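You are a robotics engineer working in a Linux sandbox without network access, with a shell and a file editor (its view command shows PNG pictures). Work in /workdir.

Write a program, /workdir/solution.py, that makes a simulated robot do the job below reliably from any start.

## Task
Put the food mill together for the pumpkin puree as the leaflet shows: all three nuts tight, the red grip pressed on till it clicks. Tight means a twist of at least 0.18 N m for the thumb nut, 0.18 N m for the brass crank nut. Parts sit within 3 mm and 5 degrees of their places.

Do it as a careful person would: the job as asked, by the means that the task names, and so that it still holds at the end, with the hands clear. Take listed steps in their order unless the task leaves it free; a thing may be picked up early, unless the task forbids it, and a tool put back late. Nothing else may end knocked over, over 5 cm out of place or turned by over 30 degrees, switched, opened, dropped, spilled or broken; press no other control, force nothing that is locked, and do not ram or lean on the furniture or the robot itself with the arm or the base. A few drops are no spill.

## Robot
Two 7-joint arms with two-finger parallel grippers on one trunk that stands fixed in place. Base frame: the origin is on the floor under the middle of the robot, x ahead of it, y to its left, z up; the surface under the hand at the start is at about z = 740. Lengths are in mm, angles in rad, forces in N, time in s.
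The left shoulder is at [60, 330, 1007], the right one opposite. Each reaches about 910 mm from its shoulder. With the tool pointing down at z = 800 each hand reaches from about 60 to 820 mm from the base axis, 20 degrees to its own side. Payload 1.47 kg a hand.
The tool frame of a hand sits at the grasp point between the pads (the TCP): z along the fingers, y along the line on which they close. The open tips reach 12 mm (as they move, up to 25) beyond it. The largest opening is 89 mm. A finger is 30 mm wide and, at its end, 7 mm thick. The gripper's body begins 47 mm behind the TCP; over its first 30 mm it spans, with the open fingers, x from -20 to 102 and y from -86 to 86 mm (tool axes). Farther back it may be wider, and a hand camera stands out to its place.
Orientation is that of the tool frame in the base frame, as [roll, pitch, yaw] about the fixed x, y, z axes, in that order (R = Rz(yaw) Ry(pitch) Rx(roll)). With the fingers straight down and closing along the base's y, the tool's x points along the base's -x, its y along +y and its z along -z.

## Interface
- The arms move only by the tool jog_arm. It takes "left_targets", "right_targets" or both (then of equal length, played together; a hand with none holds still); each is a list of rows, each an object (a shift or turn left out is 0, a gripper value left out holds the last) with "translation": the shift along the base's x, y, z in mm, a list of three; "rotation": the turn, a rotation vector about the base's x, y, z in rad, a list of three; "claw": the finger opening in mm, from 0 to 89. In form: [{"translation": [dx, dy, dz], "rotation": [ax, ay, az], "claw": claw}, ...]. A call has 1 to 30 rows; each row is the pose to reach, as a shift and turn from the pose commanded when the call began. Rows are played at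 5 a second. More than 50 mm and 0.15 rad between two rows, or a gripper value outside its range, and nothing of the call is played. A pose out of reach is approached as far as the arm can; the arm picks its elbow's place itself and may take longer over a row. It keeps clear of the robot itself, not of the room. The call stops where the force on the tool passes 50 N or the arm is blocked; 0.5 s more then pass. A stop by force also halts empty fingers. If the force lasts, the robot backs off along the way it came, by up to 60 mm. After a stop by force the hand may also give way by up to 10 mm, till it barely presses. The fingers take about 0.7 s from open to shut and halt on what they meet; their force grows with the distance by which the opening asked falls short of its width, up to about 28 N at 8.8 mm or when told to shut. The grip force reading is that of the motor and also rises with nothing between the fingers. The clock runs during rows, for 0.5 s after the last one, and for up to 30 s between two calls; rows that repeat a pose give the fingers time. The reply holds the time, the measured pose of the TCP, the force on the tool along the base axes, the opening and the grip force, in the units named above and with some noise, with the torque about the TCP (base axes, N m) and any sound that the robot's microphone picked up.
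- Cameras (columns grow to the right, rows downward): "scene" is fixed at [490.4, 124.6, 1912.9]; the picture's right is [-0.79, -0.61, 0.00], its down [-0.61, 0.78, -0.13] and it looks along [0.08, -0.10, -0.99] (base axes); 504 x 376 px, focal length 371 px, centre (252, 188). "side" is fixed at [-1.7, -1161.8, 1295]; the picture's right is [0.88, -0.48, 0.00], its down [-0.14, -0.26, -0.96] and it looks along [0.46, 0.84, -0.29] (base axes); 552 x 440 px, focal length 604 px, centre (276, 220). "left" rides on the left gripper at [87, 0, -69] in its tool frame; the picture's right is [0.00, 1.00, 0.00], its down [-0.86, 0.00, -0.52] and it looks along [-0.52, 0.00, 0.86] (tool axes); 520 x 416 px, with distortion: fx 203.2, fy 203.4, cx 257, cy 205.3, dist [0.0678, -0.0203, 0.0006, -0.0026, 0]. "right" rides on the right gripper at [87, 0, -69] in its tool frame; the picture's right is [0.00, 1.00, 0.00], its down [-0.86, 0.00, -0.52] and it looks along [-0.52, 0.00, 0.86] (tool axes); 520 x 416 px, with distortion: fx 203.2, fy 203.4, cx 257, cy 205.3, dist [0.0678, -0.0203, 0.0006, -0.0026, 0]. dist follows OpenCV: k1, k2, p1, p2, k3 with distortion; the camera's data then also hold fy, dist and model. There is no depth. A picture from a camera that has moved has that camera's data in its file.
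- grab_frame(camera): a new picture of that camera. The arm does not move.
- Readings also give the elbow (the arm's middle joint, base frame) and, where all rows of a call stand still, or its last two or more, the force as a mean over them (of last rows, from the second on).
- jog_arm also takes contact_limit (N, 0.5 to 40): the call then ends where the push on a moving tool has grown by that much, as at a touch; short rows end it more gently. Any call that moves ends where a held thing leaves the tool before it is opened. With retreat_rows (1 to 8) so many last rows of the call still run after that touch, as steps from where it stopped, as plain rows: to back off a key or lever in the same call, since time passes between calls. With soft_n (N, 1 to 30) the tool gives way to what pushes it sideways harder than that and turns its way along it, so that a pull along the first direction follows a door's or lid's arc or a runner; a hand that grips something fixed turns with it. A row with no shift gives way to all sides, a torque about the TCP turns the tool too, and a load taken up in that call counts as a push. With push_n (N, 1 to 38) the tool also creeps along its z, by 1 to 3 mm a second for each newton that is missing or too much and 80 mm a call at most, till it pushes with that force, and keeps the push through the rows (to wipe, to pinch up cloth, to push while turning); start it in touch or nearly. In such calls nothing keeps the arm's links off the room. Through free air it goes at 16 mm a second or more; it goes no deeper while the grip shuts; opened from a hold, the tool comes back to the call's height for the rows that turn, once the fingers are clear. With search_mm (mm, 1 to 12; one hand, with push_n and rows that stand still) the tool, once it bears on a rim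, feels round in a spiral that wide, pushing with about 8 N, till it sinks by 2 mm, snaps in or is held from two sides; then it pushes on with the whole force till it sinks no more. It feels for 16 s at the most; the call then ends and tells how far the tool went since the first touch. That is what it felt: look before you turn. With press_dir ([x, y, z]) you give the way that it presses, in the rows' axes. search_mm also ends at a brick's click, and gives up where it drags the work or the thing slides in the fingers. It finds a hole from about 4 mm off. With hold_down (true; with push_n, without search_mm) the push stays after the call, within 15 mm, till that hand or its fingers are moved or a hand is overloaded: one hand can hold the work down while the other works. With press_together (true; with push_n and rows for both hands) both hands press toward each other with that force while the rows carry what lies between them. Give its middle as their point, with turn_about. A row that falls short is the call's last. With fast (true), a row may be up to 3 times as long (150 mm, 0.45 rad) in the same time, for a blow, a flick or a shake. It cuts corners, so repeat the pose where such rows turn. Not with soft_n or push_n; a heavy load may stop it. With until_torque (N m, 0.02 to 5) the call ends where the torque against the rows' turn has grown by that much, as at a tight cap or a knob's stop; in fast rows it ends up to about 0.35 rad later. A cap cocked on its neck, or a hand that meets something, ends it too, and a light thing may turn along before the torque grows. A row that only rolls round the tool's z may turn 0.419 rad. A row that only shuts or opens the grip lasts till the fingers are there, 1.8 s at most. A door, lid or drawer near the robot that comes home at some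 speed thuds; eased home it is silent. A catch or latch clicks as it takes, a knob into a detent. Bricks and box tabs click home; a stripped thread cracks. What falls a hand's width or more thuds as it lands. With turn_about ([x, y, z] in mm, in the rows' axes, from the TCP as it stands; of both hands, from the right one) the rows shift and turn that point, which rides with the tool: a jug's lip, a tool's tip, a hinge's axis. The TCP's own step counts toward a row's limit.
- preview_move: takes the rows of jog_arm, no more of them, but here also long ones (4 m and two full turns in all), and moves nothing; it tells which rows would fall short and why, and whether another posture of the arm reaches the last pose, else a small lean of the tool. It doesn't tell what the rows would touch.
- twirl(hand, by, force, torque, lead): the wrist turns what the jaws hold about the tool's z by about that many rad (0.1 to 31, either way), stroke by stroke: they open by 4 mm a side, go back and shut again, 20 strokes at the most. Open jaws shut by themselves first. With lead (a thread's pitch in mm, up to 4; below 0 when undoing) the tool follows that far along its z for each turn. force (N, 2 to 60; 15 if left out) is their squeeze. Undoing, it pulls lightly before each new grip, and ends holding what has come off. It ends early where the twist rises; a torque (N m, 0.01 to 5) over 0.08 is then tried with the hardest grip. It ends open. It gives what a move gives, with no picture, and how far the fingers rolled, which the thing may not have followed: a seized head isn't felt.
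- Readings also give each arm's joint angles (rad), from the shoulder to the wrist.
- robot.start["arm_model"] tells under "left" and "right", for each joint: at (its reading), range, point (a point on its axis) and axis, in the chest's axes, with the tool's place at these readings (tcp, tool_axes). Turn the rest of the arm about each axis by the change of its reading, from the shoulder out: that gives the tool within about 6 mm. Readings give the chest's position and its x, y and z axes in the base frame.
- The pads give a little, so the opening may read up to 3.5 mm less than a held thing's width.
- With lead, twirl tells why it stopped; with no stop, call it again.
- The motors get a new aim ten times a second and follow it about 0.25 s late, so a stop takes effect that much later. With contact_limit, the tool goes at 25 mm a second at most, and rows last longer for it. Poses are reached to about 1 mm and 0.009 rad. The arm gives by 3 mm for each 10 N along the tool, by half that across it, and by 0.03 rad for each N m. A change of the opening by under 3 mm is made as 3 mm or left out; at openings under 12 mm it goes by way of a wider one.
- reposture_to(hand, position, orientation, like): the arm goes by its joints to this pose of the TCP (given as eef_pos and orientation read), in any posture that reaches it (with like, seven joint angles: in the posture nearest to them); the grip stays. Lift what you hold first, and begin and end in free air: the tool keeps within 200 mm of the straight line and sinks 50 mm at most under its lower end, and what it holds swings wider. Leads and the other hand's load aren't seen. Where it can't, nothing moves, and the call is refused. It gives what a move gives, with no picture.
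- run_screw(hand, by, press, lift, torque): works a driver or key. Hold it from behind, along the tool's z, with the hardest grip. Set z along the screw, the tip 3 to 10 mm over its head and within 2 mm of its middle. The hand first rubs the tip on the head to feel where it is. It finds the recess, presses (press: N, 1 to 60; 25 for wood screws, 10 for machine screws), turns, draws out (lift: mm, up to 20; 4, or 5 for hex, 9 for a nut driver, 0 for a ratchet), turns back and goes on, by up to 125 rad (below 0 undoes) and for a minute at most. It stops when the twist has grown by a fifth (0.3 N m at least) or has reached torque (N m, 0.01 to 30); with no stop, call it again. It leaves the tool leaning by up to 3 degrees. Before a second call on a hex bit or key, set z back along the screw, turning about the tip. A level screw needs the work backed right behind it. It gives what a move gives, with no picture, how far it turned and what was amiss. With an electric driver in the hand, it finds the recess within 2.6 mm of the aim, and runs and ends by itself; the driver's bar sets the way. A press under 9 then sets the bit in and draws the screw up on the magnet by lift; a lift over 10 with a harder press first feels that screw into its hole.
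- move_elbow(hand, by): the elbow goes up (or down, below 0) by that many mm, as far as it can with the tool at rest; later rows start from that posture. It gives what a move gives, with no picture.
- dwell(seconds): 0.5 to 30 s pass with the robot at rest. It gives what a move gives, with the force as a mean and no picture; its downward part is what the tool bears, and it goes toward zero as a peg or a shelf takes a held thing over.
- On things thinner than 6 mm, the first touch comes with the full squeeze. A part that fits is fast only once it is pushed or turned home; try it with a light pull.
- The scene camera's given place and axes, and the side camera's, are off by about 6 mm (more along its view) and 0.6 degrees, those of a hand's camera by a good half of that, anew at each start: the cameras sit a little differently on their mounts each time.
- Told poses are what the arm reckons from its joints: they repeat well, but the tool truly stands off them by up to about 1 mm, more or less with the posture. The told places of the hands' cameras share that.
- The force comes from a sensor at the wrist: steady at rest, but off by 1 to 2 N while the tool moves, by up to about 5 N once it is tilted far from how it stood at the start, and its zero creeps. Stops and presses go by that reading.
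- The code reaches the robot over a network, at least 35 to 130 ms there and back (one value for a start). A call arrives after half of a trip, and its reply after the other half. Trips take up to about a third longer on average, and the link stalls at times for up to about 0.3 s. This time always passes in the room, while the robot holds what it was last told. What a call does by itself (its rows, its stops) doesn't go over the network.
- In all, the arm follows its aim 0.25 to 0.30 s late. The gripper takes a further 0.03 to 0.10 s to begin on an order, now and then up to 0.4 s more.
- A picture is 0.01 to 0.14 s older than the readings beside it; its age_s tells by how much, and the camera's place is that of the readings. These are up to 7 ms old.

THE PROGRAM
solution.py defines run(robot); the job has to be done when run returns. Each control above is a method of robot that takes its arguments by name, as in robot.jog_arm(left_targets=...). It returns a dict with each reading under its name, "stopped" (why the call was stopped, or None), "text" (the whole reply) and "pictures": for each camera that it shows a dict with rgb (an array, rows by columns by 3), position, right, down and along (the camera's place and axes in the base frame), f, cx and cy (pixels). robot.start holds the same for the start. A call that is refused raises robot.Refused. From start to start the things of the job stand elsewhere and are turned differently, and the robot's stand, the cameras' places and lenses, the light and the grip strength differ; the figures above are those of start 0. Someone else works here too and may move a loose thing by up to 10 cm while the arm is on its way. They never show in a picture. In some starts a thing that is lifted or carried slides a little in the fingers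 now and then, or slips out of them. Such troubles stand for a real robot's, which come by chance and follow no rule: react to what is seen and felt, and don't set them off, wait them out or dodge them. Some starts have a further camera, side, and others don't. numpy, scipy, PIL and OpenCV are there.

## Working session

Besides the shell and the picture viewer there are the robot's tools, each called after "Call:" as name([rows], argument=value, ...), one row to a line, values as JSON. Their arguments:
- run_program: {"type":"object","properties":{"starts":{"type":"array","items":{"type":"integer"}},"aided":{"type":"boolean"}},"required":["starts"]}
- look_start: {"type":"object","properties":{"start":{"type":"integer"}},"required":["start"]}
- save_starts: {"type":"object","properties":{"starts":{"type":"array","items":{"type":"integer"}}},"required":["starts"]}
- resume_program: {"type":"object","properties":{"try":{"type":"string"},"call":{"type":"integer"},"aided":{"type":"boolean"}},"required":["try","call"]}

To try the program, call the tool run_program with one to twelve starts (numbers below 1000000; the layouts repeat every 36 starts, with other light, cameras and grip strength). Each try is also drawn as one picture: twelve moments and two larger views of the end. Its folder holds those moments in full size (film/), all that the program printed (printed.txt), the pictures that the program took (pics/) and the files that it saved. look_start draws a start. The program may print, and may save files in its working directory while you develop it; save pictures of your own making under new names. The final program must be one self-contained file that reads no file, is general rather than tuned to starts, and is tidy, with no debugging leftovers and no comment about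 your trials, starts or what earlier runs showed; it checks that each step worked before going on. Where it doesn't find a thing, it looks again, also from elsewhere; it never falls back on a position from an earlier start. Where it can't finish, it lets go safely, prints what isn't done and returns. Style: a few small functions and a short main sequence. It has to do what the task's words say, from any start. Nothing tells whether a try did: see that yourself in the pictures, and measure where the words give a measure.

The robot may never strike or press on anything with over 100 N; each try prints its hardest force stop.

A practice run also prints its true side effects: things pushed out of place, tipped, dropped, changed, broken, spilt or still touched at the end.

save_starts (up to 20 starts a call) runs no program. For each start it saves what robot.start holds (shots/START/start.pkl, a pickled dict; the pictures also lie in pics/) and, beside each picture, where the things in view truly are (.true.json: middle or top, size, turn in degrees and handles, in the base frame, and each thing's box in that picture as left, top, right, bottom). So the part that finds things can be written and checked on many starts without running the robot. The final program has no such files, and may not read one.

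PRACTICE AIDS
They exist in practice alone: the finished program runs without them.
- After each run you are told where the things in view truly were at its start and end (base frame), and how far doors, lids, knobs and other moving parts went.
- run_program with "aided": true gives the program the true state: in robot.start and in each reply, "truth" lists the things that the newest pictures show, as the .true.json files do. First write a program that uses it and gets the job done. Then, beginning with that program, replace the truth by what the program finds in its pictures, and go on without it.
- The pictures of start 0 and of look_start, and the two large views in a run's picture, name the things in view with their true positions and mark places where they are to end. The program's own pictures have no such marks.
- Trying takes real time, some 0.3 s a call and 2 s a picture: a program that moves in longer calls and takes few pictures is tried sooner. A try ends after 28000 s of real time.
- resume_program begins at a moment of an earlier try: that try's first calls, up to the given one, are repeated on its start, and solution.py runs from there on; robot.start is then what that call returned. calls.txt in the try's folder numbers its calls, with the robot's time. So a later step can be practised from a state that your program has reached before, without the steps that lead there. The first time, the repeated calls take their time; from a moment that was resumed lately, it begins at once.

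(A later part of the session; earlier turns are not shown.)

Call:
run_program(starts=[114,121,119,105,111,89,86,87], aided=false)

```text
start 114: the program ran to its end; ended at 1014 s after 617 calls; force stops 0; side effects: none; picture: runs/042_start114/film.png
truly, at the start (base frame, mm): food mill bowl middle [644.0, -46.0, 806.0], turned -91.0 degrees; sieve disc middle [423.0, 37.0, 750.0], turned -79.0 degrees; mill paddle middle [597.0, -307.0, 802.0], turned 86.0 degrees; bearing sleeve middle [490.0, -320.0, 771.0], turned -162.0 degrees; cross bar middle [615.0, 325.0, 758.0], turned 0.0 degrees; mill crank middle [688.0, 166.0, 752.0], turned -158.0 degrees; thumb nut middle [817.0, -312.0, 747.0], turned -65.0 degrees; thumb nut middle [668.0, -309.0, 755.0], turned 148.0 degrees; brass crank nut middle [485.0, -94.0, 747.0], turned -71.0 degrees; crank grip middle [650.0, 388.0, 753.0], turned 5.0 degrees
truly, at the end (base frame, mm): food mill bowl middle [642.0, -46.0, 806.0], turned -92.0 degrees; sieve disc middle [629.0, -71.0, 784.0], turned -96.0 degrees; mill paddle middle [643.0, -72.0, 830.0], turned -94.0 degrees; bearing sleeve middle [629.0, -71.0, 830.0], turned 140.0 degrees; cross bar middle [629.0, -71.0, 857.0], turned -92.0 degrees; mill crank middle [628.0, -104.0, 874.0], turned -91.0 degrees; thumb nut middle [626.0, -177.0, 867.0], turned -95.0 degrees; thumb nut middle [633.0, 35.0, 867.0], turned 155.0 degrees; brass crank nut middle [629.0, -71.0, 886.0], turned -70.0 degrees; crank grip middle [650.0, 391.0, 753.0], turned 59.0 degrees; mill parts board middle [609.0, -278.0, 750.0], turned -91.0 degrees; clear panel cover middle [605.0, -445.0, 768.0], turned 0.0 degrees; leaflet middle [879.0, -15.0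, 873.0], turned -89.0 degrees
Trying again: the fingers missed the sieve disc.
Trying again: the left hand fell short (out of reach).
Trying again: the left hand fell short (out of reach).
Trying again: the left hand fell short (out of reach).
Trying again: the left hand fell short (out of reach).
Trying again: the left hand fell short (out of reach).
Trying again: the left hand fell short (out of reach).
Trying again: the left hand fell short (out of reach).
CRASH arms, part, fasten)
    ~~~~~~~~^^^^^^^^^^^^^^^^^^^^
  File "solution.py", line 1872, in g
    r = f(*a, **kw)
  File "solution.py", line 1760, in assemble
    fasten(arms, part)
    ~~~~~~^^^^^^^^^^^^
  File "solution.py", line 1878, in g
    raise RuntimeError('dev guard')
RuntimeError: dev guard

start 121: the program ran to its end; ended at 1205 s after 769 calls; force stops 0; side effects: none; picture: runs/042_start121/film.png
truly, at the start (base frame, mm): food mill bowl middle [627.0, 14.0, 806.0], turned -90.0 degrees; sieve disc middle [663.0, 227.0, 750.0], turned -75.0 degrees; mill paddle middle [470.0, -242.0, 802.0], turned -146.0 degrees; bearing sleeve middle [585.0, -269.0, 771.0], turned -48.0 degrees; cross bar middle [726.0, 413.0, 758.0], turned -2.0 degrees; mill crank middle [526.0, 419.0, 752.0], turned -179.0 degrees; thumb nut middle [705.0, -199.0, 755.0], turned 146.0 degrees; thumb nut middle [792.0, -250.0, 747.0], turned 93.0 degrees; brass crank nut middle [894.0, -245.0, 747.0], turned 118.0 degrees; crank grip middle [463.0, 139.0, 753.0], turned 128.0 degrees
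truly, at the end (base frame, mm): food mill bowl middle [617.0, 17.0, 806.0], turned -100.0 degrees; sieve disc middle [602.0, -4.0, 784.0], turned -99.0 degrees; mill paddle middle [616.0, -8.0, 830.0], turned -100.0 degrees; bearing sleeve middle [601.0, -5.0, 830.0], turned -30.0 degrees; cross bar middle [601.0, -6.0, 857.0], turned -100.0 degrees; mill crank middle [596.0, -38.0, 875.0], turned -100.0 degrees; thumb nut middle [583.0, -110.0, 867.0], turned 176.0 degrees; thumb nut middle [619.0, 99.0, 867.0], turned 69.0 degrees; brass crank nut middle [601.0, -6.0, 881.0], turned -51.0 degrees; crank grip middle [590.0, -72.0, 893.0], turned 129.0 degrees; clear panel cover middle [605.0, -395.0, 768.0], turned 0.0 degrees; mill parts board middle [579.0, -230.0, 750.0], turned -98.0 degrees
Trying again: the fingers missed the second thumb nut.

start 119: the program ran to its end; ended at 1068 s after 700 calls; force stops 0; side effects: none; picture: runs/042_start119/film.png
truly, at the start (base frame, mm): food mill bowl middle [628.0, -38.0, 806.0], turned -89.0 degrees; sieve disc middle [545.0, 155.0, 750.0], turned -90.0 degrees; mill paddle middle [584.0, -306.0, 802.0], turned -53.0 degrees; bearing sleeve middle [394.0, -130.0, 763.0], turned 88.0 degrees; cross bar middle [680.0, 336.0, 758.0], turned -24.0 degrees; mill crank middle [734.0, 211.0, 752.0], turned -160.0 degrees; thumb nut middle [469.0, -174.0, 747.0], turned 41.0 degrees; thumb nut middle [801.0, -340.0, 747.0], turned -70.0 degrees; brass crank nut middle [698.0, -313.0, 755.0], turned 95.0 degrees; crank grip middle [421.0, 215.0, 753.0], turned 8.0 degrees; mill parts board middle [617.0, -284.0, 750.0], turned -88.0 degrees; clear panel cover middle [605.0, -445.0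, 768.0], turned 0.0 degrees
truly, at the end (base frame, mm): food mill bowl middle [624.0, -37.0, 806.0], turned -92.0 degrees; sieve disc middle [610.0, -60.0, 784.0], turned -114.0 degrees; mill paddle middle [625.0, -62.0, 830.0], turned -95.0 degrees; bearing sleeve middle [611.0, -61.0, 830.0], turned 49.0 degrees; cross bar middle [611.0, -62.0, 857.0], turned -92.0 degrees; mill crank middle [611.0, -95.0, 875.0], turned -89.0 degrees; thumb nut middle [615.0, 44.0, 867.0], turned 46.0 degrees; thumb nut middle [607.0, -168.0, 867.0], turned -118.0 degrees; brass crank nut middle [611.0, -62.0, 881.0], turned 9.0 degrees; crank grip middle [612.0, -129.0, 893.0], turned -91.0 degrees; clear panel cover middle [605.0, -445.0, 768.0], turned 0.0 degrees; mill parts board middle [617.0, -284.0, 750.0], turned -88.0 degrees

start 105: the program ran to its end; ended at 1925 s after 1488 calls; force stops 0; side effects: ml crank is still touched; ml crank nut is still touched; picture: runs/042_start105/film.png
truly, at the start (base frame, mm): food mill bowl middle [627.0, 11.0, 806.0], turned -88.0 degrees; sieve disc middle [439.0, 145.0, 750.0], turned -114.0 degrees; mill paddle middle [539.0, -250.0, 802.0], turned -75.0 degrees; bearing sleeve middle [714.0, -308.0, 763.0], turned 66.0 degrees; cross bar middle [606.0, 369.0, 758.0], turned -1.0 degrees; mill crank middle [587.0, 447.0, 752.0], turned 39.0 degrees; thumb nut middle [705.0, -178.0, 755.0], turned -89.0 degrees; thumb nut middle [783.0, -317.0, 747.0], turned -41.0 degrees; brass crank nut middle [643.0, -307.0, 747.0], turned -17.0 degrees; crank grip middle [782.0, 260.0, 753.0], turned 2.0 degrees; mill parts board middle [606.0, -219.0, 750.0], turned -89.0 degrees; clear panel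 cover middle [605.0, -395.0, 768.0], turned 0.0 degrees
truly, at the end (base frame, mm): food mill bowl middle [624.0, 13.0, 806.0], turned -92.0 degrees; sieve disc middle [611.0, -13.0, 783.0], turned -111.0 degrees; mill paddle middle [626.0, -13.0, 830.0], turned -88.0 degrees; bearing sleeve middle [612.0, -13.0, 830.0], turned -176.0 degrees; cross bar middle [611.0, -13.0, 857.0], turned -92.0 degrees; mill crank middle [611.0, -46.0, 875.0], turned -91.0 degrees; thumb nut middle [614.0, 93.0, 867.0], turned -21.0 degrees; thumb nut middle [609.0, -119.0, 867.0], turned -43.0 degrees; brass crank nut middle [612.0, -14.0, 881.0], turned 128.0 degrees; crank grip middle [782.0, 260.0, 753.0], turned 2.0 degrees; mill parts board middle [610.0, -222.0, 750.0], turned -89.0 degrees; leaflet middle [879.0, -10.0, 873.0], turned -90.0 degrees; clear panel cover middle [605.0, -395.0, 768.0], turned 0.0 degrees; ribbed rest middle [605.0, 344.0, 747.0], turned -91.0 degrees
Trying again: the sieve disc slipped out of the fingers.
Trying again: the brass nut slipped out of the fingers.
Trying again: the brass nut did not get tight.
Trying again: the brass nut did not get tight.
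Trying again: the brass nut did not get tight.
CRASH  step[-1]]):
       ~~~~~~~~^^^^^^^^^^^^^^^^^^^^^^^^^^^^^^^
  File "solution.py", line 1964, in _play2
    arm.robot.grab_frame(camera=arm.side)
    ~~~~~~~~~~~~~~~~~~~~^^^^^^^^^^^^^^^^^
  File "solution.py", line 1832, in call
    raise RuntimeError('dev guard: time')
RuntimeError: dev guard: time

start 111: the program ran to its end; ended at 1100 s after 726 calls; force stops 0; side effects: none; picture: runs/042_start111/film.png
truly, at the start (base frame, mm): food mill bowl middle [614.0, 55.0, 806.0], turned -91.0 degrees; sieve disc middle [545.0, 255.0, 750.0], turned -90.0 degrees; mill paddle middle [560.0, -228.0, 802.0], turned 10.0 degrees; bearing sleeve middle [668.0, -161.0, 771.0], turned 83.0 degrees; cross bar middle [606.0, 411.0, 758.0], turned -1.0 degrees; mill crank middle [690.0, 482.0, 752.0], turned 0.0 degrees; thumb nut middle [548.0, -141.0, 755.0], turned 141.0 degrees; thumb nut middle [782.0, -203.0, 747.0], turned -8.0 degrees; brass crank nut middle [805.0, -268.0, 747.0], turned 69.0 degrees; crank grip middle [709.0, 281.0, 753.0], turned 21.0 degrees; clear panel cover middle [605.0, -345.0, 768.0], turned 0.0 degrees; mill parts board middle [615.0, -175.0, 750.0], turned -90.0 degrees
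truly, at the end (base frame, mm): food mill bowl middle [601.0, 49.0, 806.0], turned -94.0 degrees; sieve disc middle [586.0, 26.0, 784.0], turned -113.0 degrees; mill paddle middle [601.0, 24.0, 830.0], turned -94.0 degrees; bearing sleeve middle [587.0, 25.0, 830.0], turned 48.0 degrees; cross bar middle [586.0, 25.0, 857.0], turned -94.0 degrees; mill crank middle [584.0, -8.0, 875.0], turned -93.0 degrees; thumb nut middle [580.0, -81.0, 867.0], turned 112.0 degrees; thumb nut middle [595.0, 130.0, 867.0], turned -63.0 degrees; brass crank nut middle [586.0, 25.0, 880.0], turned -73.0 degrees; crank grip middle [583.0, -41.0, 894.0], turned -118.0 degrees; clear panel cover middle [605.0, -345.0, 768.0], turned 0.0 degrees; ribbed rest middle [605.0, 386.0, 747.0], turned -91.0 degrees

start 89: the program ran to its end; ended at 1926 s after 1385 calls; force stops 0; side effects: ml crank nut on the floor; picture: runs/042_start89/film.png
truly, at the start (base frame, mm): food mill bowl middle [629.0, 8.0, 806.0], turned -89.0 degrees; sieve disc middle [531.0, 215.0, 750.0], turned -100.0 degrees; mill paddle middle [575.0, -225.0, 802.0], turned -90.0 degrees; bearing sleeve middle [739.0, -344.0, 763.0], turned 80.0 degrees; cross bar middle [615.0, 375.0, 758.0], turned 0.0 degrees; mill crank middle [682.0, 449.0, 752.0], turned -138.0 degrees; thumb nut middle [476.0, -28.0, 747.0], turned -177.0 degrees; thumb nut middle [786.0, -280.0, 747.0], turned -13.0 degrees; brass crank nut middle [358.0, -188.0, 747.0], turned 117.0 degrees; crank grip middle [701.0, 252.0, 753.0], turned 106.0 degrees
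truly, at the end (base frame, mm): food mill bowl middle [625.0, 9.0, 806.0], turned -88.0 degrees; sieve disc middle [613.0, -17.0, 784.0], turned -113.0 degrees; mill paddle middle [627.0, -17.0, 830.0], turned -88.0 degrees; bearing sleeve middle [612.0, -17.0, 830.0], turned 124.0 degrees; cross bar middle [613.0, -17.0, 857.0], turned -88.0 degrees; mill crank middle [615.0, -50.0, 874.0], turned -87.0 degrees; thumb nut middle [611.0, 89.0, 867.0], turned -169.0 degrees; thumb nut middle [617.0, -123.0, 867.0], turned -42.0 degrees; brass crank nut middle [268.0, 25.0, 7.0], turned 12.0 degrees; crank grip middle [703.0, 252.0, 753.0], turned 52.0 degrees; mill parts board middle [614.0, -225.0, 750.0], turned -90.0 degrees; leaflet middle [872.0, -29.0, 873.0], turned -91.0 degrees; ribbed rest middle [615.0, 350.0, 747.0], turned -90.0 degrees
Trying again: the brass nut slipped out of the fingers.
Trying again: the brass nut was not found.
Trying again: the brass nut was not found.
Trying again: the brass nut was not found.
Trying again: the brass nut was not found.
Trying again: the brass nut was not found.
Trying again: the brass nut was not found.
Trying again: the brass nut was not found.
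CRASH  in assemble
    carry(arms, part, avoid)
    ~~~~~^^^^^^^^^^^^^^^^^^^
  File "solution.py", line 1872, in g
    r = f(*a, **kw)
  File "solution.py", line 1572, in carry
    views = locate(arms, part)
  File "solution.py", line 1878, in g
    raise RuntimeError('dev guard')
RuntimeError: dev guard

start 86: the program ran to its end; ended at 2605 s after 1588 calls; force stops 0; side effects: none; picture: runs/042_start86/film.png
truly, at the start (base frame, mm): food mill bowl middle [727.0, 116.0, 806.0], turned -90.0 degrees; sieve disc middle [642.0, 321.0, 750.0], turned -92.0 degrees; mill paddle middle [557.0, -166.0, 794.0], turned 73.0 degrees; bearing sleeve middle [903.0, -148.0, 763.0], turned 72.0 degrees; cross bar middle [715.0, 475.0, 758.0], turned 0.0 degrees; mill crank middle [667.0, 540.0, 752.0], turned 13.0 degrees; thumb nut middle [760.0, -162.0, 755.0], turned 89.0 degrees; thumb nut middle [547.0, 86.0, 747.0], turned 130.0 degrees; brass crank nut middle [631.0, -63.0, 755.0], turned -113.0 degrees; crank grip middle [748.0, 344.0, 753.0], turned 74.0 degrees; clear panel cover middle [705.0, -295.0, 768.0], turned 0.0 degrees; mill parts board middle [715.0, -125.0, 750.0], turned -90.0 degrees
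truly, at the end (base frame, mm): food mill bowl middle [722.0, 116.0, 806.0], turned -95.0 degrees; sieve disc middle [707.0, 93.0, 784.0], turned -115.0 degrees; mill paddle middle [722.0, 92.0, 830.0], turned -96.0 degrees; bearing sleeve middle [707.0, 93.0, 830.0], turned 92.0 degrees; cross bar middle [708.0, 92.0, 857.0], turned -95.0 degrees; mill crank middle [684.0, 72.0, 785.0], turned -57.0 degrees; thumb nut middle [717.0, 197.0, 867.0], turned 82.0 degrees; thumb nut middle [699.0, -14.0, 867.0], turned 105.0 degrees; brass crank nut middle [631.0, -63.0, 755.0], turned -113.0 degrees; crank grip middle [750.0, 344.0, 753.0], turned 20.0 degrees
Trying again: the crank slipped out of the fingers.
Trying again: the fingers do not get round the crank.
Trying again: the crank was not found.
Trying again: the crank was not found.
Trying again: the crank is not clearly seen where a hand can reach it.
Trying again: the fingers do not get round the crank.
Trying again: the crank is not clearly seen where a hand can reach it.
Not done: crank, brass nut, red grip (the crank could not be fitted).

start 87: the program ran to its end; ended at 1209 s after 764 calls; force stops 0; side effects: none; picture: runs/042_start87/film.png
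truly, at the start (base frame, mm): food mill bowl middle [627.0, 16.0, 806.0], turned -90.0 degrees; sieve disc middle [549.0, 210.0, 750.0], turned -92.0 degrees; mill paddle middle [510.0, -196.0, 795.0], turned -51.0 degrees; bearing sleeve middle [615.0, -189.0, 771.0], turned -109.0 degrees; cross bar middle [635.0, 373.0, 758.0], turned 0.0 degrees; mill crank middle [681.0, 429.0, 752.0], turned 8.0 degrees; thumb nut middle [869.0, -261.0, 747.0], turned -51.0 degrees; thumb nut middle [754.0, -303.0, 747.0], turned -14.0 degrees; brass crank nut middle [476.0, -110.0, 747.0], turned -46.0 degrees; crank grip middle [432.0, -34.0, 753.0], turned 117.0 degrees; ribbed rest middle [635.0, 348.0, 747.0], turned -90.0 degrees
truly, at the end (base frame, mm): food mill bowl middle [625.0, 16.0, 806.0], turned -93.0 degrees; sieve disc middle [612.0, -8.0, 784.0], turned -109.0 degrees; mill paddle middle [627.0, -9.0, 830.0], turned -92.0 degrees; bearing sleeve middle [612.0, -9.0, 830.0], turned 37.0 degrees; cross bar middle [611.0, -10.0, 857.0], turned -93.0 degrees; mill crank middle [611.0, -41.0, 875.0], turned -92.0 degrees; thumb nut middle [617.0, 96.0, 867.0], turned -2.0 degrees; thumb nut middle [607.0, -115.0, 867.0], turned 46.0 degrees; brass crank nut middle [612.0, -9.0, 880.0], turned -161.0 degrees; crank grip middle [610.0, -75.0, 894.0], turned -163.0 degrees; clear panel cover middle [605.0, -395.0, 768.0], turned 0.0 degrees
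Trying again: the first thumb nut slipped out of the fingers.
Trying again: the second thumb nut slipped out of the fingers.
```

```bash
cd /workdir; for s in 114 105 89 86; do echo == $s; grep FAILED runs/042_start$s/log.txt | uniq -w 4 | cut -c1-200; done; wc -l src/*
```

```text
== 114
  55 t108 w239     FAILED in pick the fingers missed the sieve disc
 484 t768 w1601    FAILED in fasten_crank the left hand fell short (out of reach)
 503 t802 w1650    FAILED in fasten_crank the left hand fell short (out of reach)
 522 t837 w1698    FAILED in fasten_crank the left hand fell short (out of reach)
 541 t870 w1745    FAILED in fasten_crank the left hand fell short (out of reach)
 560 t905 w1795    FAILED in fasten_crank the left hand fell short (out of reach)
 579 t944 w1844    FAILED in fasten_crank the left hand fell short (out of reach)
 598 t979 w1890    FAILED in fasten_crank the left hand fell short (out of reach)
 617 t1014 w1933    FAILED in fasten_crank the left hand fell short (out of reach)
== 105
  53 t104 w224     FAILED in insert the sieve disc slipped out of the fingers
 474 t765 w1556     FAILED in insert the brass nut slipped out of the fingers
 839 t1199 w2840    FAILED in fasten_crank the brass nut did not get tight
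1138 t1522 w4006    FAILED in fasten_crank the brass nut did not get tight
1442 t1850 w5361    FAILED in fasten_crank the brass nut did not get tight
== 89
 433 t660 w1443     FAILED in insert the brass nut slipped out of the fingers
 552 t818 w1676     FAILED in locate the brass nut was not found
 671 t977 w1903     FAILED in locate the brass nut was not found
 790 t1131 w2124     FAILED in locate the brass nut was not found
 909 t1290 w2358     FAILED in locate the brass nut was not found
1028 t1458 w2594     FAILED in locate the brass nut was not found
1147 t1613 w2875     FAILED in locate the brass nut was not found
1266 t1768 w3122     FAILED in locate the brass nut was not found
1385 t1926 w3370     FAILED in locate the brass nut was not found
== 86
 529 t917 w1862     FAILED in insert the crank slipped out of the fingers
 656 t1124 w2154     FAILED in pick the fingers do not get round the crank
 784 t1329 w2462     FAILED in locate the crank was not found
 932 t1558 w2844     FAILED in locate the crank was not found
1082 t1794 w3223     FAILED in drag the crank is not clearly seen where a hand can reach it
1296 t2142 w3746     FAILED in pick the fingers do not get round the crank
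1428 t2337 w4088     FAILED in drag the crank is not clearly seen where a hand can reach it
1584 t2598 w4571   FAILED in assemble the crank could not be fitted
   86 src/10_geometry.py
  217 src/20_shapes.py
  190 src/30_vision.py
  160 src/35_search.py
  295 src/40_arm.py
  224 src/50_plan.py
  223 src/60_look.py
  328 src/70_steps.py
   54 src/80_run.py
  208 src/90_debug.py
 1985 total
```

```bash
cd /workdir; cat src/40_arm.py src/50_plan.py
```

```text
# ---------------------------------------------------------------- arms

REACH = 646                         # from the shoulder to the wrist joint
FOLD = 1.0                          # with the wrist bent up further, the robot picks a posture of its own
GIVE = np.array([0.5, 0.5, 0.7])    # how far the tool gives way for each newton


def hand_pose(place, yaw, lean=0.0):
    """The tool at place, with its camera toward yaw and its fingers leaning that way from straight down."""
    return shift(*place) @ turn(z=yaw) @ turn(y=-lean) @ DOWN


@lru_cache
def hand_points(gap):
    """Points on the pads, and points on the rest of the hand."""
    skins = [block.skin(step) for block, step in zip(hand_shape(gap), (8, 8, 11, 11, 14, 14, 14, 14, 20, 25))]
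    return np.vstack(skins[:2]), np.vstack(skins[2:])


def known(*but):
    return [thing for thing in THINGS if thing.pose is not None and thing not in but]


class Ground:
    """A map of the heights of things, and of further points, widened by each of three margins."""
    MARGINS = 2, 6, 14

    def __init__(self, things, points=np.zeros((1, 3))):
        self.maps = self.highest(np.vstack([points, *[apply(thing.pose, thing.points) for thing in things]]))

    def highest(self, points):
        heights = np.zeros((700, 1000), np.float32)
        np.maximum.at(heights, self.cells(points), points[:, 2])
        return [cv2.dilate(heights, cv2.getStructuringElement(cv2.MORPH_ELLIPSE, (m + 1, m + 1))) + m / 2
                for m in self.MARGINS]

    @staticmethod
    def cells(points):
        return (np.clip(points[..., 0] / 2 + 0.5, 0, 699).astype(int),
                np.clip(points[..., 1] / 2 + 500.5, 0, 999).astype(int))

    def overlaps(self, points):
        """For each margin, how far the points would have to rise to be clear."""
        cells = self.cells(points)
        return [(heights[cells] - points[..., 2]).max(-1) for heights in self.maps]


class Undercut(Ground):
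    """Such a map in which there is room under the flare and the handle of the bowl."""

    def __init__(self, things):
        super().__init__(things)
        points = [apply(thing.pose, thing.points) * (1, 1, -(thing is BOWL or thing.mounted)) for thing in things]
        self.roofs = [2000 - depths for depths in self.highest(np.vstack(points) + 2000 * UP)]

    def overlaps(self, points):
        cells, z = self.cells(points), points[..., 2]
        return [((heights[cells] - z) * (z > roofs[cells])).max(-1) for heights, roofs in zip(self.maps, self.roofs)]

    def overhangs(self, points):
        roofs = self.roofs[1][self.cells(points)]
        return ((points[:, 2] < roofs) & (roofs < TABLE + 200)).any()


class Arm:
    """An arm with its hand and camera.

    load is the part in its fingers, held that part's pose in the tool, and origin the pose that it was taken from.
    """

    def __init__(self, robot, side):
        self.robot, self.side = robot, side
        self.model = {name: np.array(value) for name, value in robot.start['arm_model'][side].items()}
        self.chest = shift(*robot.start['chest position'])
        self.shoulder = apply(self.chest, self.model['point'][0])
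        self.roll_sense = -np.sign(self.model['axis'][6] @ self.model['tool_axes'][2])
        self.home = hand_pose((310, self.shoulder[1], 1060), 0)
        self.wall = abs(self.shoulder[1]) + 150     # the y that it keeps short of; at first no more than it needs
        self.camera_error = self.held = self.origin = np.eye(4)
        self.load = self.other = None
        self.steadying = False
        self.read(robot.start)
        self.rest = self.wrench

    def read(self, reply):
        def reading(name):
            return np.array(reply[f'{self.side}_{name}'])
        self.pose = shift(*reading('eef_pos'))
        self.pose[:3, :3] = Rotation.from_euler('xyz', reading('orientation')).as_matrix()
        self.gap, self.joints = float(reading('finger_gap')), reading('joint angles')
        self.wrench, self.text = np.r_[reading('wrist_force'), reading('torque')], reply['text']
        if self.load:
            self.load.pose = self.pose @ self.held
            if self.gap < HOLDS[self.load].width - 5:
                part, self.load = self.load, None
                part.pose, part.fallen = None, True
                raise Failed(f'the {part.name} slipped out of the fingers')

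    @property
    def strain(self):
        """The force and torque on the tool, beyond what it last read in free air."""
        return self.wrench - self.rest

    @property
    def yielded(self):
        """How far the tool has given way to that force."""
        return np.clip(GIVE * self.strain[:3], -5, (5, 5, 20))

    def look(self):
        return View(self.robot.grab_frame(camera=self.side)['pictures'][self.side], self)

    def forward(self, joints):
        """The tool's pose and the elbow's place at these joint angles."""
        model, links = self.model, [self.chest]
        for point, axis, change in zip(model['point'], model['axis'], joints - model['at']):
            links.append(links[-1] @ about(point, turn(*axis * change)))
        tool = shift(*model['tcp'])
        tool[:3, :3] = model['tool_axes'].T
        return links[-1] @ tool, apply(links[4], model['point'][3])

    def posture(self, pose):
        """Joint angles for a tool pose, with the elbow up and away from the wall."""
        def misses(joints):
            tool, elbow = self.forward(joints)
            return np.r_[(tool - pose)[:3, 3], 300 * rotation_vector(tool @ inv(pose)),
                         3 * joints[2], joints[4], 0.1 * max(elbow[1] + 175 - self.wall, 0)]
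        outward = self.outward(pose)
        roll = np.clip(wrap(twist(pose @ DOWN) - outward), -3, 3)
        usual = outward * self.model['axis'][0, 2], 0.1, 0, 2, 0, 1.2 - tilt(pose @ DOWN), self.roll_sense * roll
        low, high = self.model['range'].T
        return min((least_squares(misses, np.clip(start, low, high), bounds=(low, high), ftol=1e-4)
                    for start in (usual, [*self.joints[:6], usual[6]])), key=lambda result: result.cost).x

    def wrist(self, poses):
        """Where the wrist joint is with the tool at these poses."""
        along = poses[..., :3, 2]
        behind = poses[..., :3, 3] - 247 * along
        inward = self.shoulder - behind
        return behind + 76 * unit(inward - along * (inward * along).sum(-1, keepdims=True))

    def stretch(self, poses):
        return norm(self.wrist(poses) - self.shoulder, axis=-1)

    def fold(self, poses):
        """About how far the wrist is bent up with the tool at these poses and the elbow high."""
        lean, (x, y, z) = tilt(poses @ DOWN), (poses[:, :3, 3] - 247 * poses[:, :3, 2] - self.shoulder).T
        wrist = hypot(x, y) + 1j * z - 76 * np.exp(1j * lean)
        return lean - 1.35 - np.angle(wrist) + np.arccos(np.minimum(abs(wrist) / 702 + 49 / abs(wrist), 1))

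    def room(self, poses, body):
        """How far the wrist, and points that ride with the tool, keep off the wall."""
        return self.wall - np.maximum(apply(poses, body)[..., 1].max(-1), self.wrist(poses)[..., 1] + 100)

    def outward(self, poses):
        return heading(poses[..., :3, 3] - self.shoulder)

    def coordinates(self, pose, roll=0.0):
        """Place, lean and yaw of a tool pose, with the yaw counted as the wrist would roll to it."""
        near = self.outward(pose) + roll
        yaw = near + wrap(twist(pose @ DOWN) - near)
        return np.r_[pose[:3, 3], rotation_vector(pose @ DOWN @ turn(z=-yaw))[:2], yaw]

    def way_to(self, target, step=45):
        """Poses from here to the target, a row apart."""
        roll = self.roll_sense * (self.joints[6] + self.joints[4] * cos(self.joints[5]))
        a, b = self.coordinates(self.pose, roll), self.coordinates(target)
        count = 1 + int(max(norm((b - a)[:3]) / step, (norm((b - a)[3:5]) + abs(b - a)[5]) / 0.14))
        return [shift(*c[:3]) @ turn(*c[3:5]) @ turn(z=c[5]) @ DOWN for c in np.linspace(a, b, count + 1)[1:]]

    def play(self, poses, claws=None, **options):
        """Plays tool poses as rows, with one finger opening or one for each; tells why it stopped, if it did."""
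        claws = np.broadcast_to(claws, len(poses))
        for first in range(0, len(poses), 30):
            rows = [{'translation': (pose - self.pose)[:3, 3].tolist(),
                     'rotation': rotation_vector(pose @ inv(self.pose)).tolist(),
                     **({} if claw is None else {'claw': float(claw)})}
                    for pose, claw in zip(poses[first:first + 30], claws[first:])]
            try:
                reply = self.robot.jog_arm(**{f'{self.side}_targets': rows}, **options)
            except self.robot.Refused as reason:
                raise Failed(f'a move of the {self.side} hand was refused ({reason})')
            self.read(reply)
            if reply['stopped']:
                return reply['stopped']

    def follow(self, poses, claw=None):
        """Moves through free air; a second go makes up for a start at which the tool had given way."""
        stopped = self.play([*poses, poses[-1]], claw)
        if not stopped and not self.is_at(poses[-1]):
            stopped = self.play([*self.way_to(poses[-1]), poses[-1]])
        self.confirm(poses[-1], stopped)

    def is_at(self, target):
        miss = inv(target) @ self.pose
        return norm(miss[:3, 3]) < 4 and norm(rotation_vector(miss)) < 0.04

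    def confirm(self, target, stopped):
        if not self.is_at(target):
            raise Failed(f'the {self.side} hand fell short ({stopped or "out of reach"})')
        self.rest = self.wrench

    def feel(self, target):
        """Moves slowly toward the target; tells whether it touched something on the way."""
        step = 2 if norm((target - self.pose)[:3, 3]) < 25 else 3.5
        return bool(self.play([*self.way_to(target, step), target], contact_limit=4))

    def within_reach(self, pose):
        """The pose, drawn in toward the shoulder as far as need be."""
        while self.stretch(pose) > REACH + 2:
            pose = shift(*2 * unit(self.shoulder[:2] - pose[:2, 3])) @ pose
        return pose

    def rise(self, height):
        self.follow([self.within_reach(pose) for pose in self.way_to(shift(z=height) @ self.pose, 15)])

    def back_out(self, body):
        """Takes points that ride with the tool out from under the bowl, by the shortest free and level way."""
        ground = Undercut(known(self.load))
        if not ground.overhangs(apply(self.pose, body)):
            return
        for reach, way in product(range(10, 100, 10), around(16)):
            moves = np.array([shift(r * cos(way), r * sin(way)) for r in range(10, reach + 1, 10)])
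            poses = shift(z=5) @ moves @ self.pose
            if not (ground.overhangs(apply(poses[-1], body)) or ground.overlaps(apply(poses, body))[0].max() > 0
                    or self.stretch(poses[-1]) > REACH):
                self.origin = moves[-1] @ self.origin
                return self.follow(poses)

    def travel(self, target, claw=None):
        """Moves up, over all things and down to the target, once the other arm has made room."""
        if target is not self.home and not self.other.steadying:
            self.other.park()
        load = [apply(self.held, self.load.points[::5])] if self.load else []
        body = np.vstack([*hand_points(20), *hand_points(round(max(self.gap, 20))), *load])
        ground = Ground(known(self.load), apply(self.other.pose, hand_points(89)[1]))

        def lack(poses):
            points = apply(poses, body)
            return np.maximum(ground.overlaps(points)[-1], TABLE + 70 - points[..., 2].min(1))

        if self.pose[2, 3] < TABLE + 110:
            self.back_out(body)
        way = np.array([self.pose, *self.way_to(target)])
        heights = way[:, 2, 3] + np.maximum(lack(way) + 25, 0)
        for index, pose in enumerate(way):
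            pose[2, 3] = min(heights[:index + 3].max(), heights[max(index - 2, 0):].max())
            pose[:] = self.within_reach(pose)
            if 0 < index < len(way) - 1:
                pose[1, 3] -= max(20 - self.room(pose, body), 0)
        if norm(way[0] - self.pose) > 3:
            self.follow(self.way_to(way[0]))
        self.swing(way[1:], lambda poses: (lack(poses) + 10, 12 - self.room(poses, body)))
        if norm((target - self.pose)[:3, 3]) > 3 or abs((claw or self.gap) - self.gap) > 2:
            self.follow(self.way_to(target), claw)

    def swing(self, way, dangers):
        """Goes by the joints to the end of the way; by stages, or else by rows, where it would stray into danger."""
        joints = self.posture(way[-1])
        tools, elbows = map(np.array, zip(*map(self.forward, np.linspace(self.joints, joints, 15))))
        risks = *dangers(tools), elbows[:, 1] + 150 - self.wall
        strays = (joints[5] < -FOLD or tools[:, 2, 3].min() < tools[[0, -1], 2, 3].min() - 45
                  or any(risk.max() > max(0, risk[0], risk[-1]) + 1 for risk in risks))
        if strays and len(way) > 1:
            self.swing(way[:len(way) // 2], dangers)
            self.swing(way[len(way) // 2:], dangers)
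        elif strays or not self.reposture(way[-1], joints):
            for pose in way[norm((way - self.pose)[:, :3, 3], axis=1).argmin():]:
                self.follow(self.way_to(pose))

    def reposture(self, target, joints, splits=3):
        """Goes by the joints to the target, by halves where the robot finds no way at once; tells whether it got there."""
        try:
            reply = self.robot.reposture_to(hand=self.side, position=target[:3, 3].tolist(), like=joints.tolist(),
                                            orientation=Rotation.from_matrix(target[:3, :3]).as_euler('xyz').tolist())
        except self.robot.Refused:
            half = (self.joints + joints) / 2
            return (splits > 0 and self.reposture(self.forward(half)[0], half, splits - 1)
                    and self.reposture(target, joints, splits - 1))
        self.read(reply)
        self.confirm(target, reply['stopped'])
        return True

    def park(self):
        if norm((self.pose - self.home)[:3, 3]) > 20:
            self.travel(self.home)

    def shut_on(self, width):
        """Shuts the fingers; tells whether they met something of that width."""
        self.play([self.pose] * 2, 0)
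        return -4.5 < self.gap - width < 2.5

    def let_go(self, more=18, ease=None):
        """Eases off the force on the tool, by a known shift or as far as it has yielded; then opens by so much more."""
        self.load, self.steadying, claw = None, False, min(self.gap + more, 89)
        self.play([shift(*ease or self.yielded) @ self.pose] * 4, [None, None, claw, claw])
# ---------------------------------------------------------------- planning

APPROACH = shift(z=-55)
NOTCH = 0.133           # the turn between the poses of an arc


@dataclass
class Hold:
    """The ways to grip a part."""
    width: float
    zone: tuple                     # the stretch of its z that the pads are to bear on
    levels: tuple                   # how high over its bottom the fingers may end
    pitches: range                  # how far the fingers may lean off its z, in degrees
    spins: tuple = tuple(around(24))
    offsets: tuple = (0,)           # along its x
    twins: tuple = (np.eye(4),)     # the ways round that serve alike

    @property
    def opening(self):
        return round(self.width + 18)

    @property
    def tips(self):
        """Where the open fingers end, in the tool's frame."""
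        return [(0, side * self.opening / 2, fingertip(self.opening)) for side in (-1, 1)]

    @property
    def spare(self):
        """How far short of a grasp the fingers may stop."""
        return np.clip(self.zone[1] - self.levels[0] - 4, 2.2, 7)

    def grasp(self, level, pitch, spin=0.0, offset=0.0):
        """A tool pose in the part's frame."""
        hand = hand_pose((offset, 0, 0), spin, radians(pitch)) @ shift(z=9 - fingertip(self.width))
        return shift(z=level - self.lowest(hand, round(self.width))) @ hand

    @staticmethod
    def lowest(hand, gap):
        return min(apply(hand, pad.corners)[:, 2].min() for pad in hand_shape(gap)[:2])

    def grasps(self, pose, floor, overturned=False):
        """The grasps of the part at this pose that keep off the floor, and how poorly each of them bears."""
        twins, pitches = self.twins, self.pitches
        if overturned:
            twins, pitches = [shift(z=sum(self.zone)) @ DOWN], range(-120, 121, 8)
        for twin, level, pitch, spin, offset in product(twins, self.levels, pitches, self.spins, self.offsets):
            hand = pose @ twin @ self.grasp(level, pitch, spin, offset)
            up = UP - hand[:3, 1] * hand[2, 1]
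            if hand[2, 2] > 0 or up[2] < 0.3:
                continue
            lowest = min(self.lowest(hand, gap) for gap in (round(self.width), self.opening))
            grasp = inv(pose) @ shift(*up / up[2] * max(floor + 0.8 - lowest, 0)) @ hand
            x, _, z = apply(inv(grasp) @ twin, np.linspace((offset, 0, self.zone[0]), (offset, 0, self.zone[1]), 20)).T
            bears = np.mean((abs(x) < 14) & (abs(fingertip(self.width) - 12.5 - z) < 12))
            poorly = max(1 - bears * max(np.ptp(self.zone) / 9, 1), 0)
            if poorly < 0.6:
                yield grasp, 2 * poorly + 0.004 * abs(offset - self.offsets[0])


@dataclass
class Seat:
    """Where a part goes."""
    host: Thing
    x: float                        # along the host's x
    height: float                   # of its bottom over the table
    entry: float                    # how far above that it first meets the mill
    spins: tuple = tuple(around(24))
    travel: float = 0               # how far it goes down when it is fastened
    rock: float = 0                 # how far it has to be rocked to pass the shoulder of the shaft

    @property
    def home(self):
        return shift(z=-self.travel) @ self.pose

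    @property
    def pose(self):
        base = (BOWL if self.host is PADDLE and BAR.mounted else self.host).pose        # the bar centres the shaft
        x, y, _ = apply(base, (self.x, 0, TABLE + self.height + self.entry - base[2, 3]))
        return shift(x, y, TABLE + self.height) @ turn(z=twist(self.host.pose))


NUT_HOLD = Hold(25.2, (5, 15), (2.5, -1), range(-120, 121, 8))
PIN_HOLD = Hold(8, (12, 25), (13,), range(48, 81, 8), offsets=(PIN,))
HOLDS = {DISC: Hold(18, (5, 21), (10, 6), range(-24, 25, 8)),
         PADDLE: Hold(11.6, (62, 87), (62,), range(-24, 49, 8)),
         SLEEVE: Hold(22, (20, 47), (28, 18), range(-88, 89, 8), twins=(np.eye(4), shift(z=47) @ DOWN)),
         BAR: Hold(28, (0, 6), (0.8,), range(-15, 16, 5), (0, pi), (0, -20, 20, -40, 40)),
         CRANK: Hold(24, (0, 10), (2,), range(-24, 25, 8), (0, pi), (30, 18, 42, 6, 54)),
         GRIP: Hold(27.6, (28, 38), (20,), range(-120, 121, 8)),
         **dict.fromkeys((*THUMB_NUTS, BRASS_NUT), NUT_HOLD)}
SEATS = {DISC: Seat(BOWL, 0, 33, 0),
         PADDLE: Seat(DISC, 0, 36.3, 18, (0,)),
         SLEEVE: Seat(PADDLE, 0, 66, 78, rock=0.12),
         BAR: Seat(BOWL, 0, 113.4, 31, (0, pi), rock=0.18),
         THUMB_NUTS[0]: Seat(BOWL, STUD, 126.8, 5, travel=6.8),
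         THUMB_NUTS[1]: Seat(BOWL, -STUD, 126.8, 5, travel=6.8),
         CRANK: Seat(PADDLE, 0, 123.5, 21, (0,)),
         BRASS_NUT: Seat(PADDLE, 0, 139, 5, travel=5.5),
         GRIP: Seat(CRANK, PIN, 135, 13.5, travel=1.5)}


def effort(arm, poses, ground, gap, rise=0.0):
    """How awkward each tool pose is; infinite where it or the pose so much above is out of reach, or it hits something."""
    lean, outward = tilt(poses @ DOWN), arm.outward(poses)
    roll = abs(wrap(twist(poses @ DOWN) - outward))
    sideways = sin(lean) * sin(heading(poses[:, :3, 2]) - outward)
    stretch = np.maximum(arm.stretch(poses), arm.stretch(shift(z=rise) @ poses))
    cost = (0.3 * lean + 0.6 * lean ** 2 + 0.4 * sideways ** 2 + 0.03 * roll ** 2 + np.maximum(-poses[:, 2, 0], 0)
            + 0.2 * stretch / REACH + 0.03 * np.maximum(stretch + 8 - REACH, 0)
            + np.maximum(-arm.wrist(poses)[:, 1] / arm.shoulder[1], 0) + 6 * np.maximum(arm.fold(poses) + 0.1 - FOLD, 0))
    able = ((stretch < REACH) & (roll < 2.45) & (lean < 1.55) & (norm(arm.wrist(poses)[:, :2], axis=1) > 230)
            & (poses[:, 1, 3] / arm.shoulder[1] > -0.7))
    if able.any():
        pads, rest = (apply(poses[able], points) for points in hand_points(gap))
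        wrist = (poses[able, :3, 3] - 247 * poses[able, :3, 2] - np.outer(45 + 76 * sin(lean[able]), UP))[:, None]
        rest = np.hstack([rest, wrist + [(x, y, 0) for x, y in product((-25, 0, 25), repeat=2)]])
        hits, close, near = (overlap > 0 for overlap in ground.overlaps(np.hstack([pads, rest])))
        low = rest[:, len(hand_points(gap)[1]) // 8:, 2].min(1) - TABLE
        room = np.minimum(low - 10, arm.room(poses[able], hand_points(gap)[1]))
        cost[able] += np.where(hits | (room < 8), np.inf, close + 0.3 * near + np.maximum(1 - room / 40, 0))
    return np.where(able, cost, np.inf)


def plan_carry(arms, part, start, goals, rise, sweep, avoid=()):
    """The cheapest way to take the part from start to one of the goals: its cost, the arm, the grasp and the goal.

    Grasps with a fingertip near one of the places in avoid are shunned.
    """
    hold, ground, undercut, best = HOLDS[part], Ground(known(part)), Undercut(known(part)), (np.inf,)
    floor = max(apply(start, part.points)[:, 2].min(), TABLE)
    options = list(hold.grasps(start, floor, part.overturned(start)))
    if not options:
        return best
    grasps, costs = map(np.array, zip(*options))
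    hands, goals = start @ grasps, np.concatenate([goals @ twin for twin in hold.twins])
    costs += sweep.clutter(apply(hands, hand_points(hold.opening)[0]), floor)
    costs += sum(2 * np.exp(-(norm(apply(hands, hold.tips) - place, axis=2).min(1) / 10) ** 2) for place in avoid)
    for arm in arms:
        picks = costs + np.maximum(effort(arm, hands, undercut, hold.opening, 40),
                                   effort(arm, hands @ APPROACH, ground, hold.opening, 40))
        for index in picks.argsort():
            if picks[index] >= best[0]:
                break
            ends = goals @ grasps[index]
            blind = np.maximum(-ends[:, 2, 0] - 0.3, 0)        # a camera under the hand does not see the seat
            totals = (picks[index] + effort(arm, ends, ground, hold.opening, rise) + 20 * blind
                      + 0.02 * np.maximum(arm.stretch(ends) + 25 + 100 * SEATS[part].rock - REACH, 0))
            if totals.min() < best[0]:
                best = totals.min(), arm, grasps[index], goals[totals.argmin()]
    return best


def free_spot(part, attitude, sweep):
    """The shift to where, within reach of both arms, the table has most room for the part in this attitude."""
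    spots = np.array([shift(x, y) for x, y in product(range(420, 561, 15), range(-180, 181, 15))])
    room = np.array([(r * cos(a), r * sin(a), TABLE) for r in range(0, 50, 4) for a in around(48)])
    covered = apply(spots, np.vstack([room, apply(rest(part, attitude), part.points[::4])]) * (1, 1, 0) + TABLE * UP)
    costs = (10 * (Ground(known(part)).overlaps(covered)[-1] > 0) + sweep.clutter(covered, TABLE)
             + norm(spots[:, :2, 3] - (470, 0), axis=1) / 1500)
    return spots[costs.argmin()]


def stopovers(part, sweep):
    """For each way that the part can be put down, its poses on a free spot."""
    standing = [] if part is GRIP else [turn(z=twist(SEATS[part].pose))]
    lying = ([shift(*-part.pose[:3, 3]) @ part.pose] if part.overturned(part.pose)
             else [turn(y=radians(tip)) for tip in part.rests if tip > 80])
    for attitude in standing + [turn(z=toward) @ way for way in lying for toward in around(8)]:
        yield free_spot(part, attitude, sweep) @ np.array([rest(part, attitude @ turn(z=spin)) for spin in SEATS[part].spins])


def rightings(part, sweep):
    """Poses on a free spot that one grasp can give an overturned part, and from which it topples to a usual rest."""
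    ways = {CRANK: [(70, 0), (70, pi)], PADDLE: [(32, -1.5), (8, 1.6)]}.get(part, product([100], around(24)))
    poses = [rest(part, turn(z=toward) @ turn(y=radians(tip)) @ turn(z=spin))
             for tip, spin in ways for toward in around(12)]
    return free_spot(part, np.eye(4), sweep) @ np.array(poses)


def plan_drag(arms, part, sweep):
    """The best way to draw the part back with shut fingertips on its top: the cost, the arm and the tool's two poses.

    A part on its side is best drawn toward its bottom, on which it may then land.
    """
    points, ground, undercut, plans = apply(part.pose, part.points), Ground(known(part)), Undercut(known(part)), []
    top = points[points[:, 2] > points[:, 2].max() - 3]
    room = np.vstack([points[::3] + (20 * cos(a), 20 * sin(a), 0) for a in around(6)])
    touches = np.array([hand_pose((4, 0, 0), 0, lean) @ shift(15, 0, -fingertip(0)) for lean in radians(range(8, 65, 8))])
    for arm, yaw, aside in product(arms, around(24), np.outer((0, -0.2, 0.2, -0.4, 0.4), top[-1] - top[0])):
        back, hands = shift(-50 * cos(yaw), -50 * sin(yaw)), shift(*top.mean(0) + aside) @ turn(z=yaw) @ touches
        costs = (np.max([effort(arm, shift(z=6) @ hands @ APPROACH, ground, 0, 30),
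                         *(effort(arm, move @ hands, undercut, 0) for move in (shift(z=6), np.eye(4), back))], 0)
                 + (back[:3, 3] @ part.pose[:3, 2] + norm(aside)) / 30
                 + 3 * sweep.clutter(apply(back, room), TABLE) + 5 * (undercut.overlaps(apply(back, points))[0] > 0))
        plans += [(cost, arm, hand, back @ hand) for cost, hand in zip(costs, hands)]
    return min(plans, key=lambda plan: plan[0])


def turning_arc(arm, nut, ground):
    """The best run of free tool poses that grip the nut and go clockwise round it; and its worth."""
    base, best = shift(*SEATS[nut].home[:3, 3]), (0, None)
    for pitch in range(0, 33, 8):
        poses = np.array([base @ NUT_HOLD.grasp(3.5, pitch, arm.outward(base) + a) for a in np.arange(2.39, -2.4, -NOTCH)])
        blocked = effort(arm, poses, ground, NUT_HOLD.opening, 35) > 1.5
        for run in np.split(np.arange(len(poses)), np.flatnonzero(np.diff(blocked)) + 1):
            worth = np.sqrt(len(run)) * (1.3 if pitch == 0 else 1 - pitch / 100)
            if not blocked[run[0]] and len(run) > 4 and worth > best[0]:
                best = worth, poses[run]
    return best


def plan_steadying(arms):
    """Which arm holds the crank by its pin, with which grasp, and the arc on which the other one turns the brass nut."""
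    hands = np.array([CRANK.pose @ grasp for grasp, _ in PIN_HOLD.grasps(CRANK.pose, TABLE)])
    ground, best = Ground(known()), (-np.inf,)
    for arm in arms:
        costs = np.maximum(*(effort(arm, hands @ back, ground, 30, 40) for back in (np.eye(4), APPROACH)))
        fair = costs < costs.min() + 1.5
        for hand, cost in zip(hands[fair], costs[fair]):
            body = apply(hand, np.vstack([block.skin(5) for block in hand_shape(30)]))
            worth, arc = turning_arc(arm.other, BRASS_NUT, Ground(known(BRASS_NUT), body + (0, 0, 6)))
            if worth and min(worth, 5) - cost > best[0]:
                best = min(worth, 5) - cost, arm, inv(CRANK.pose) @ hand, arc
    return best[1:]
```

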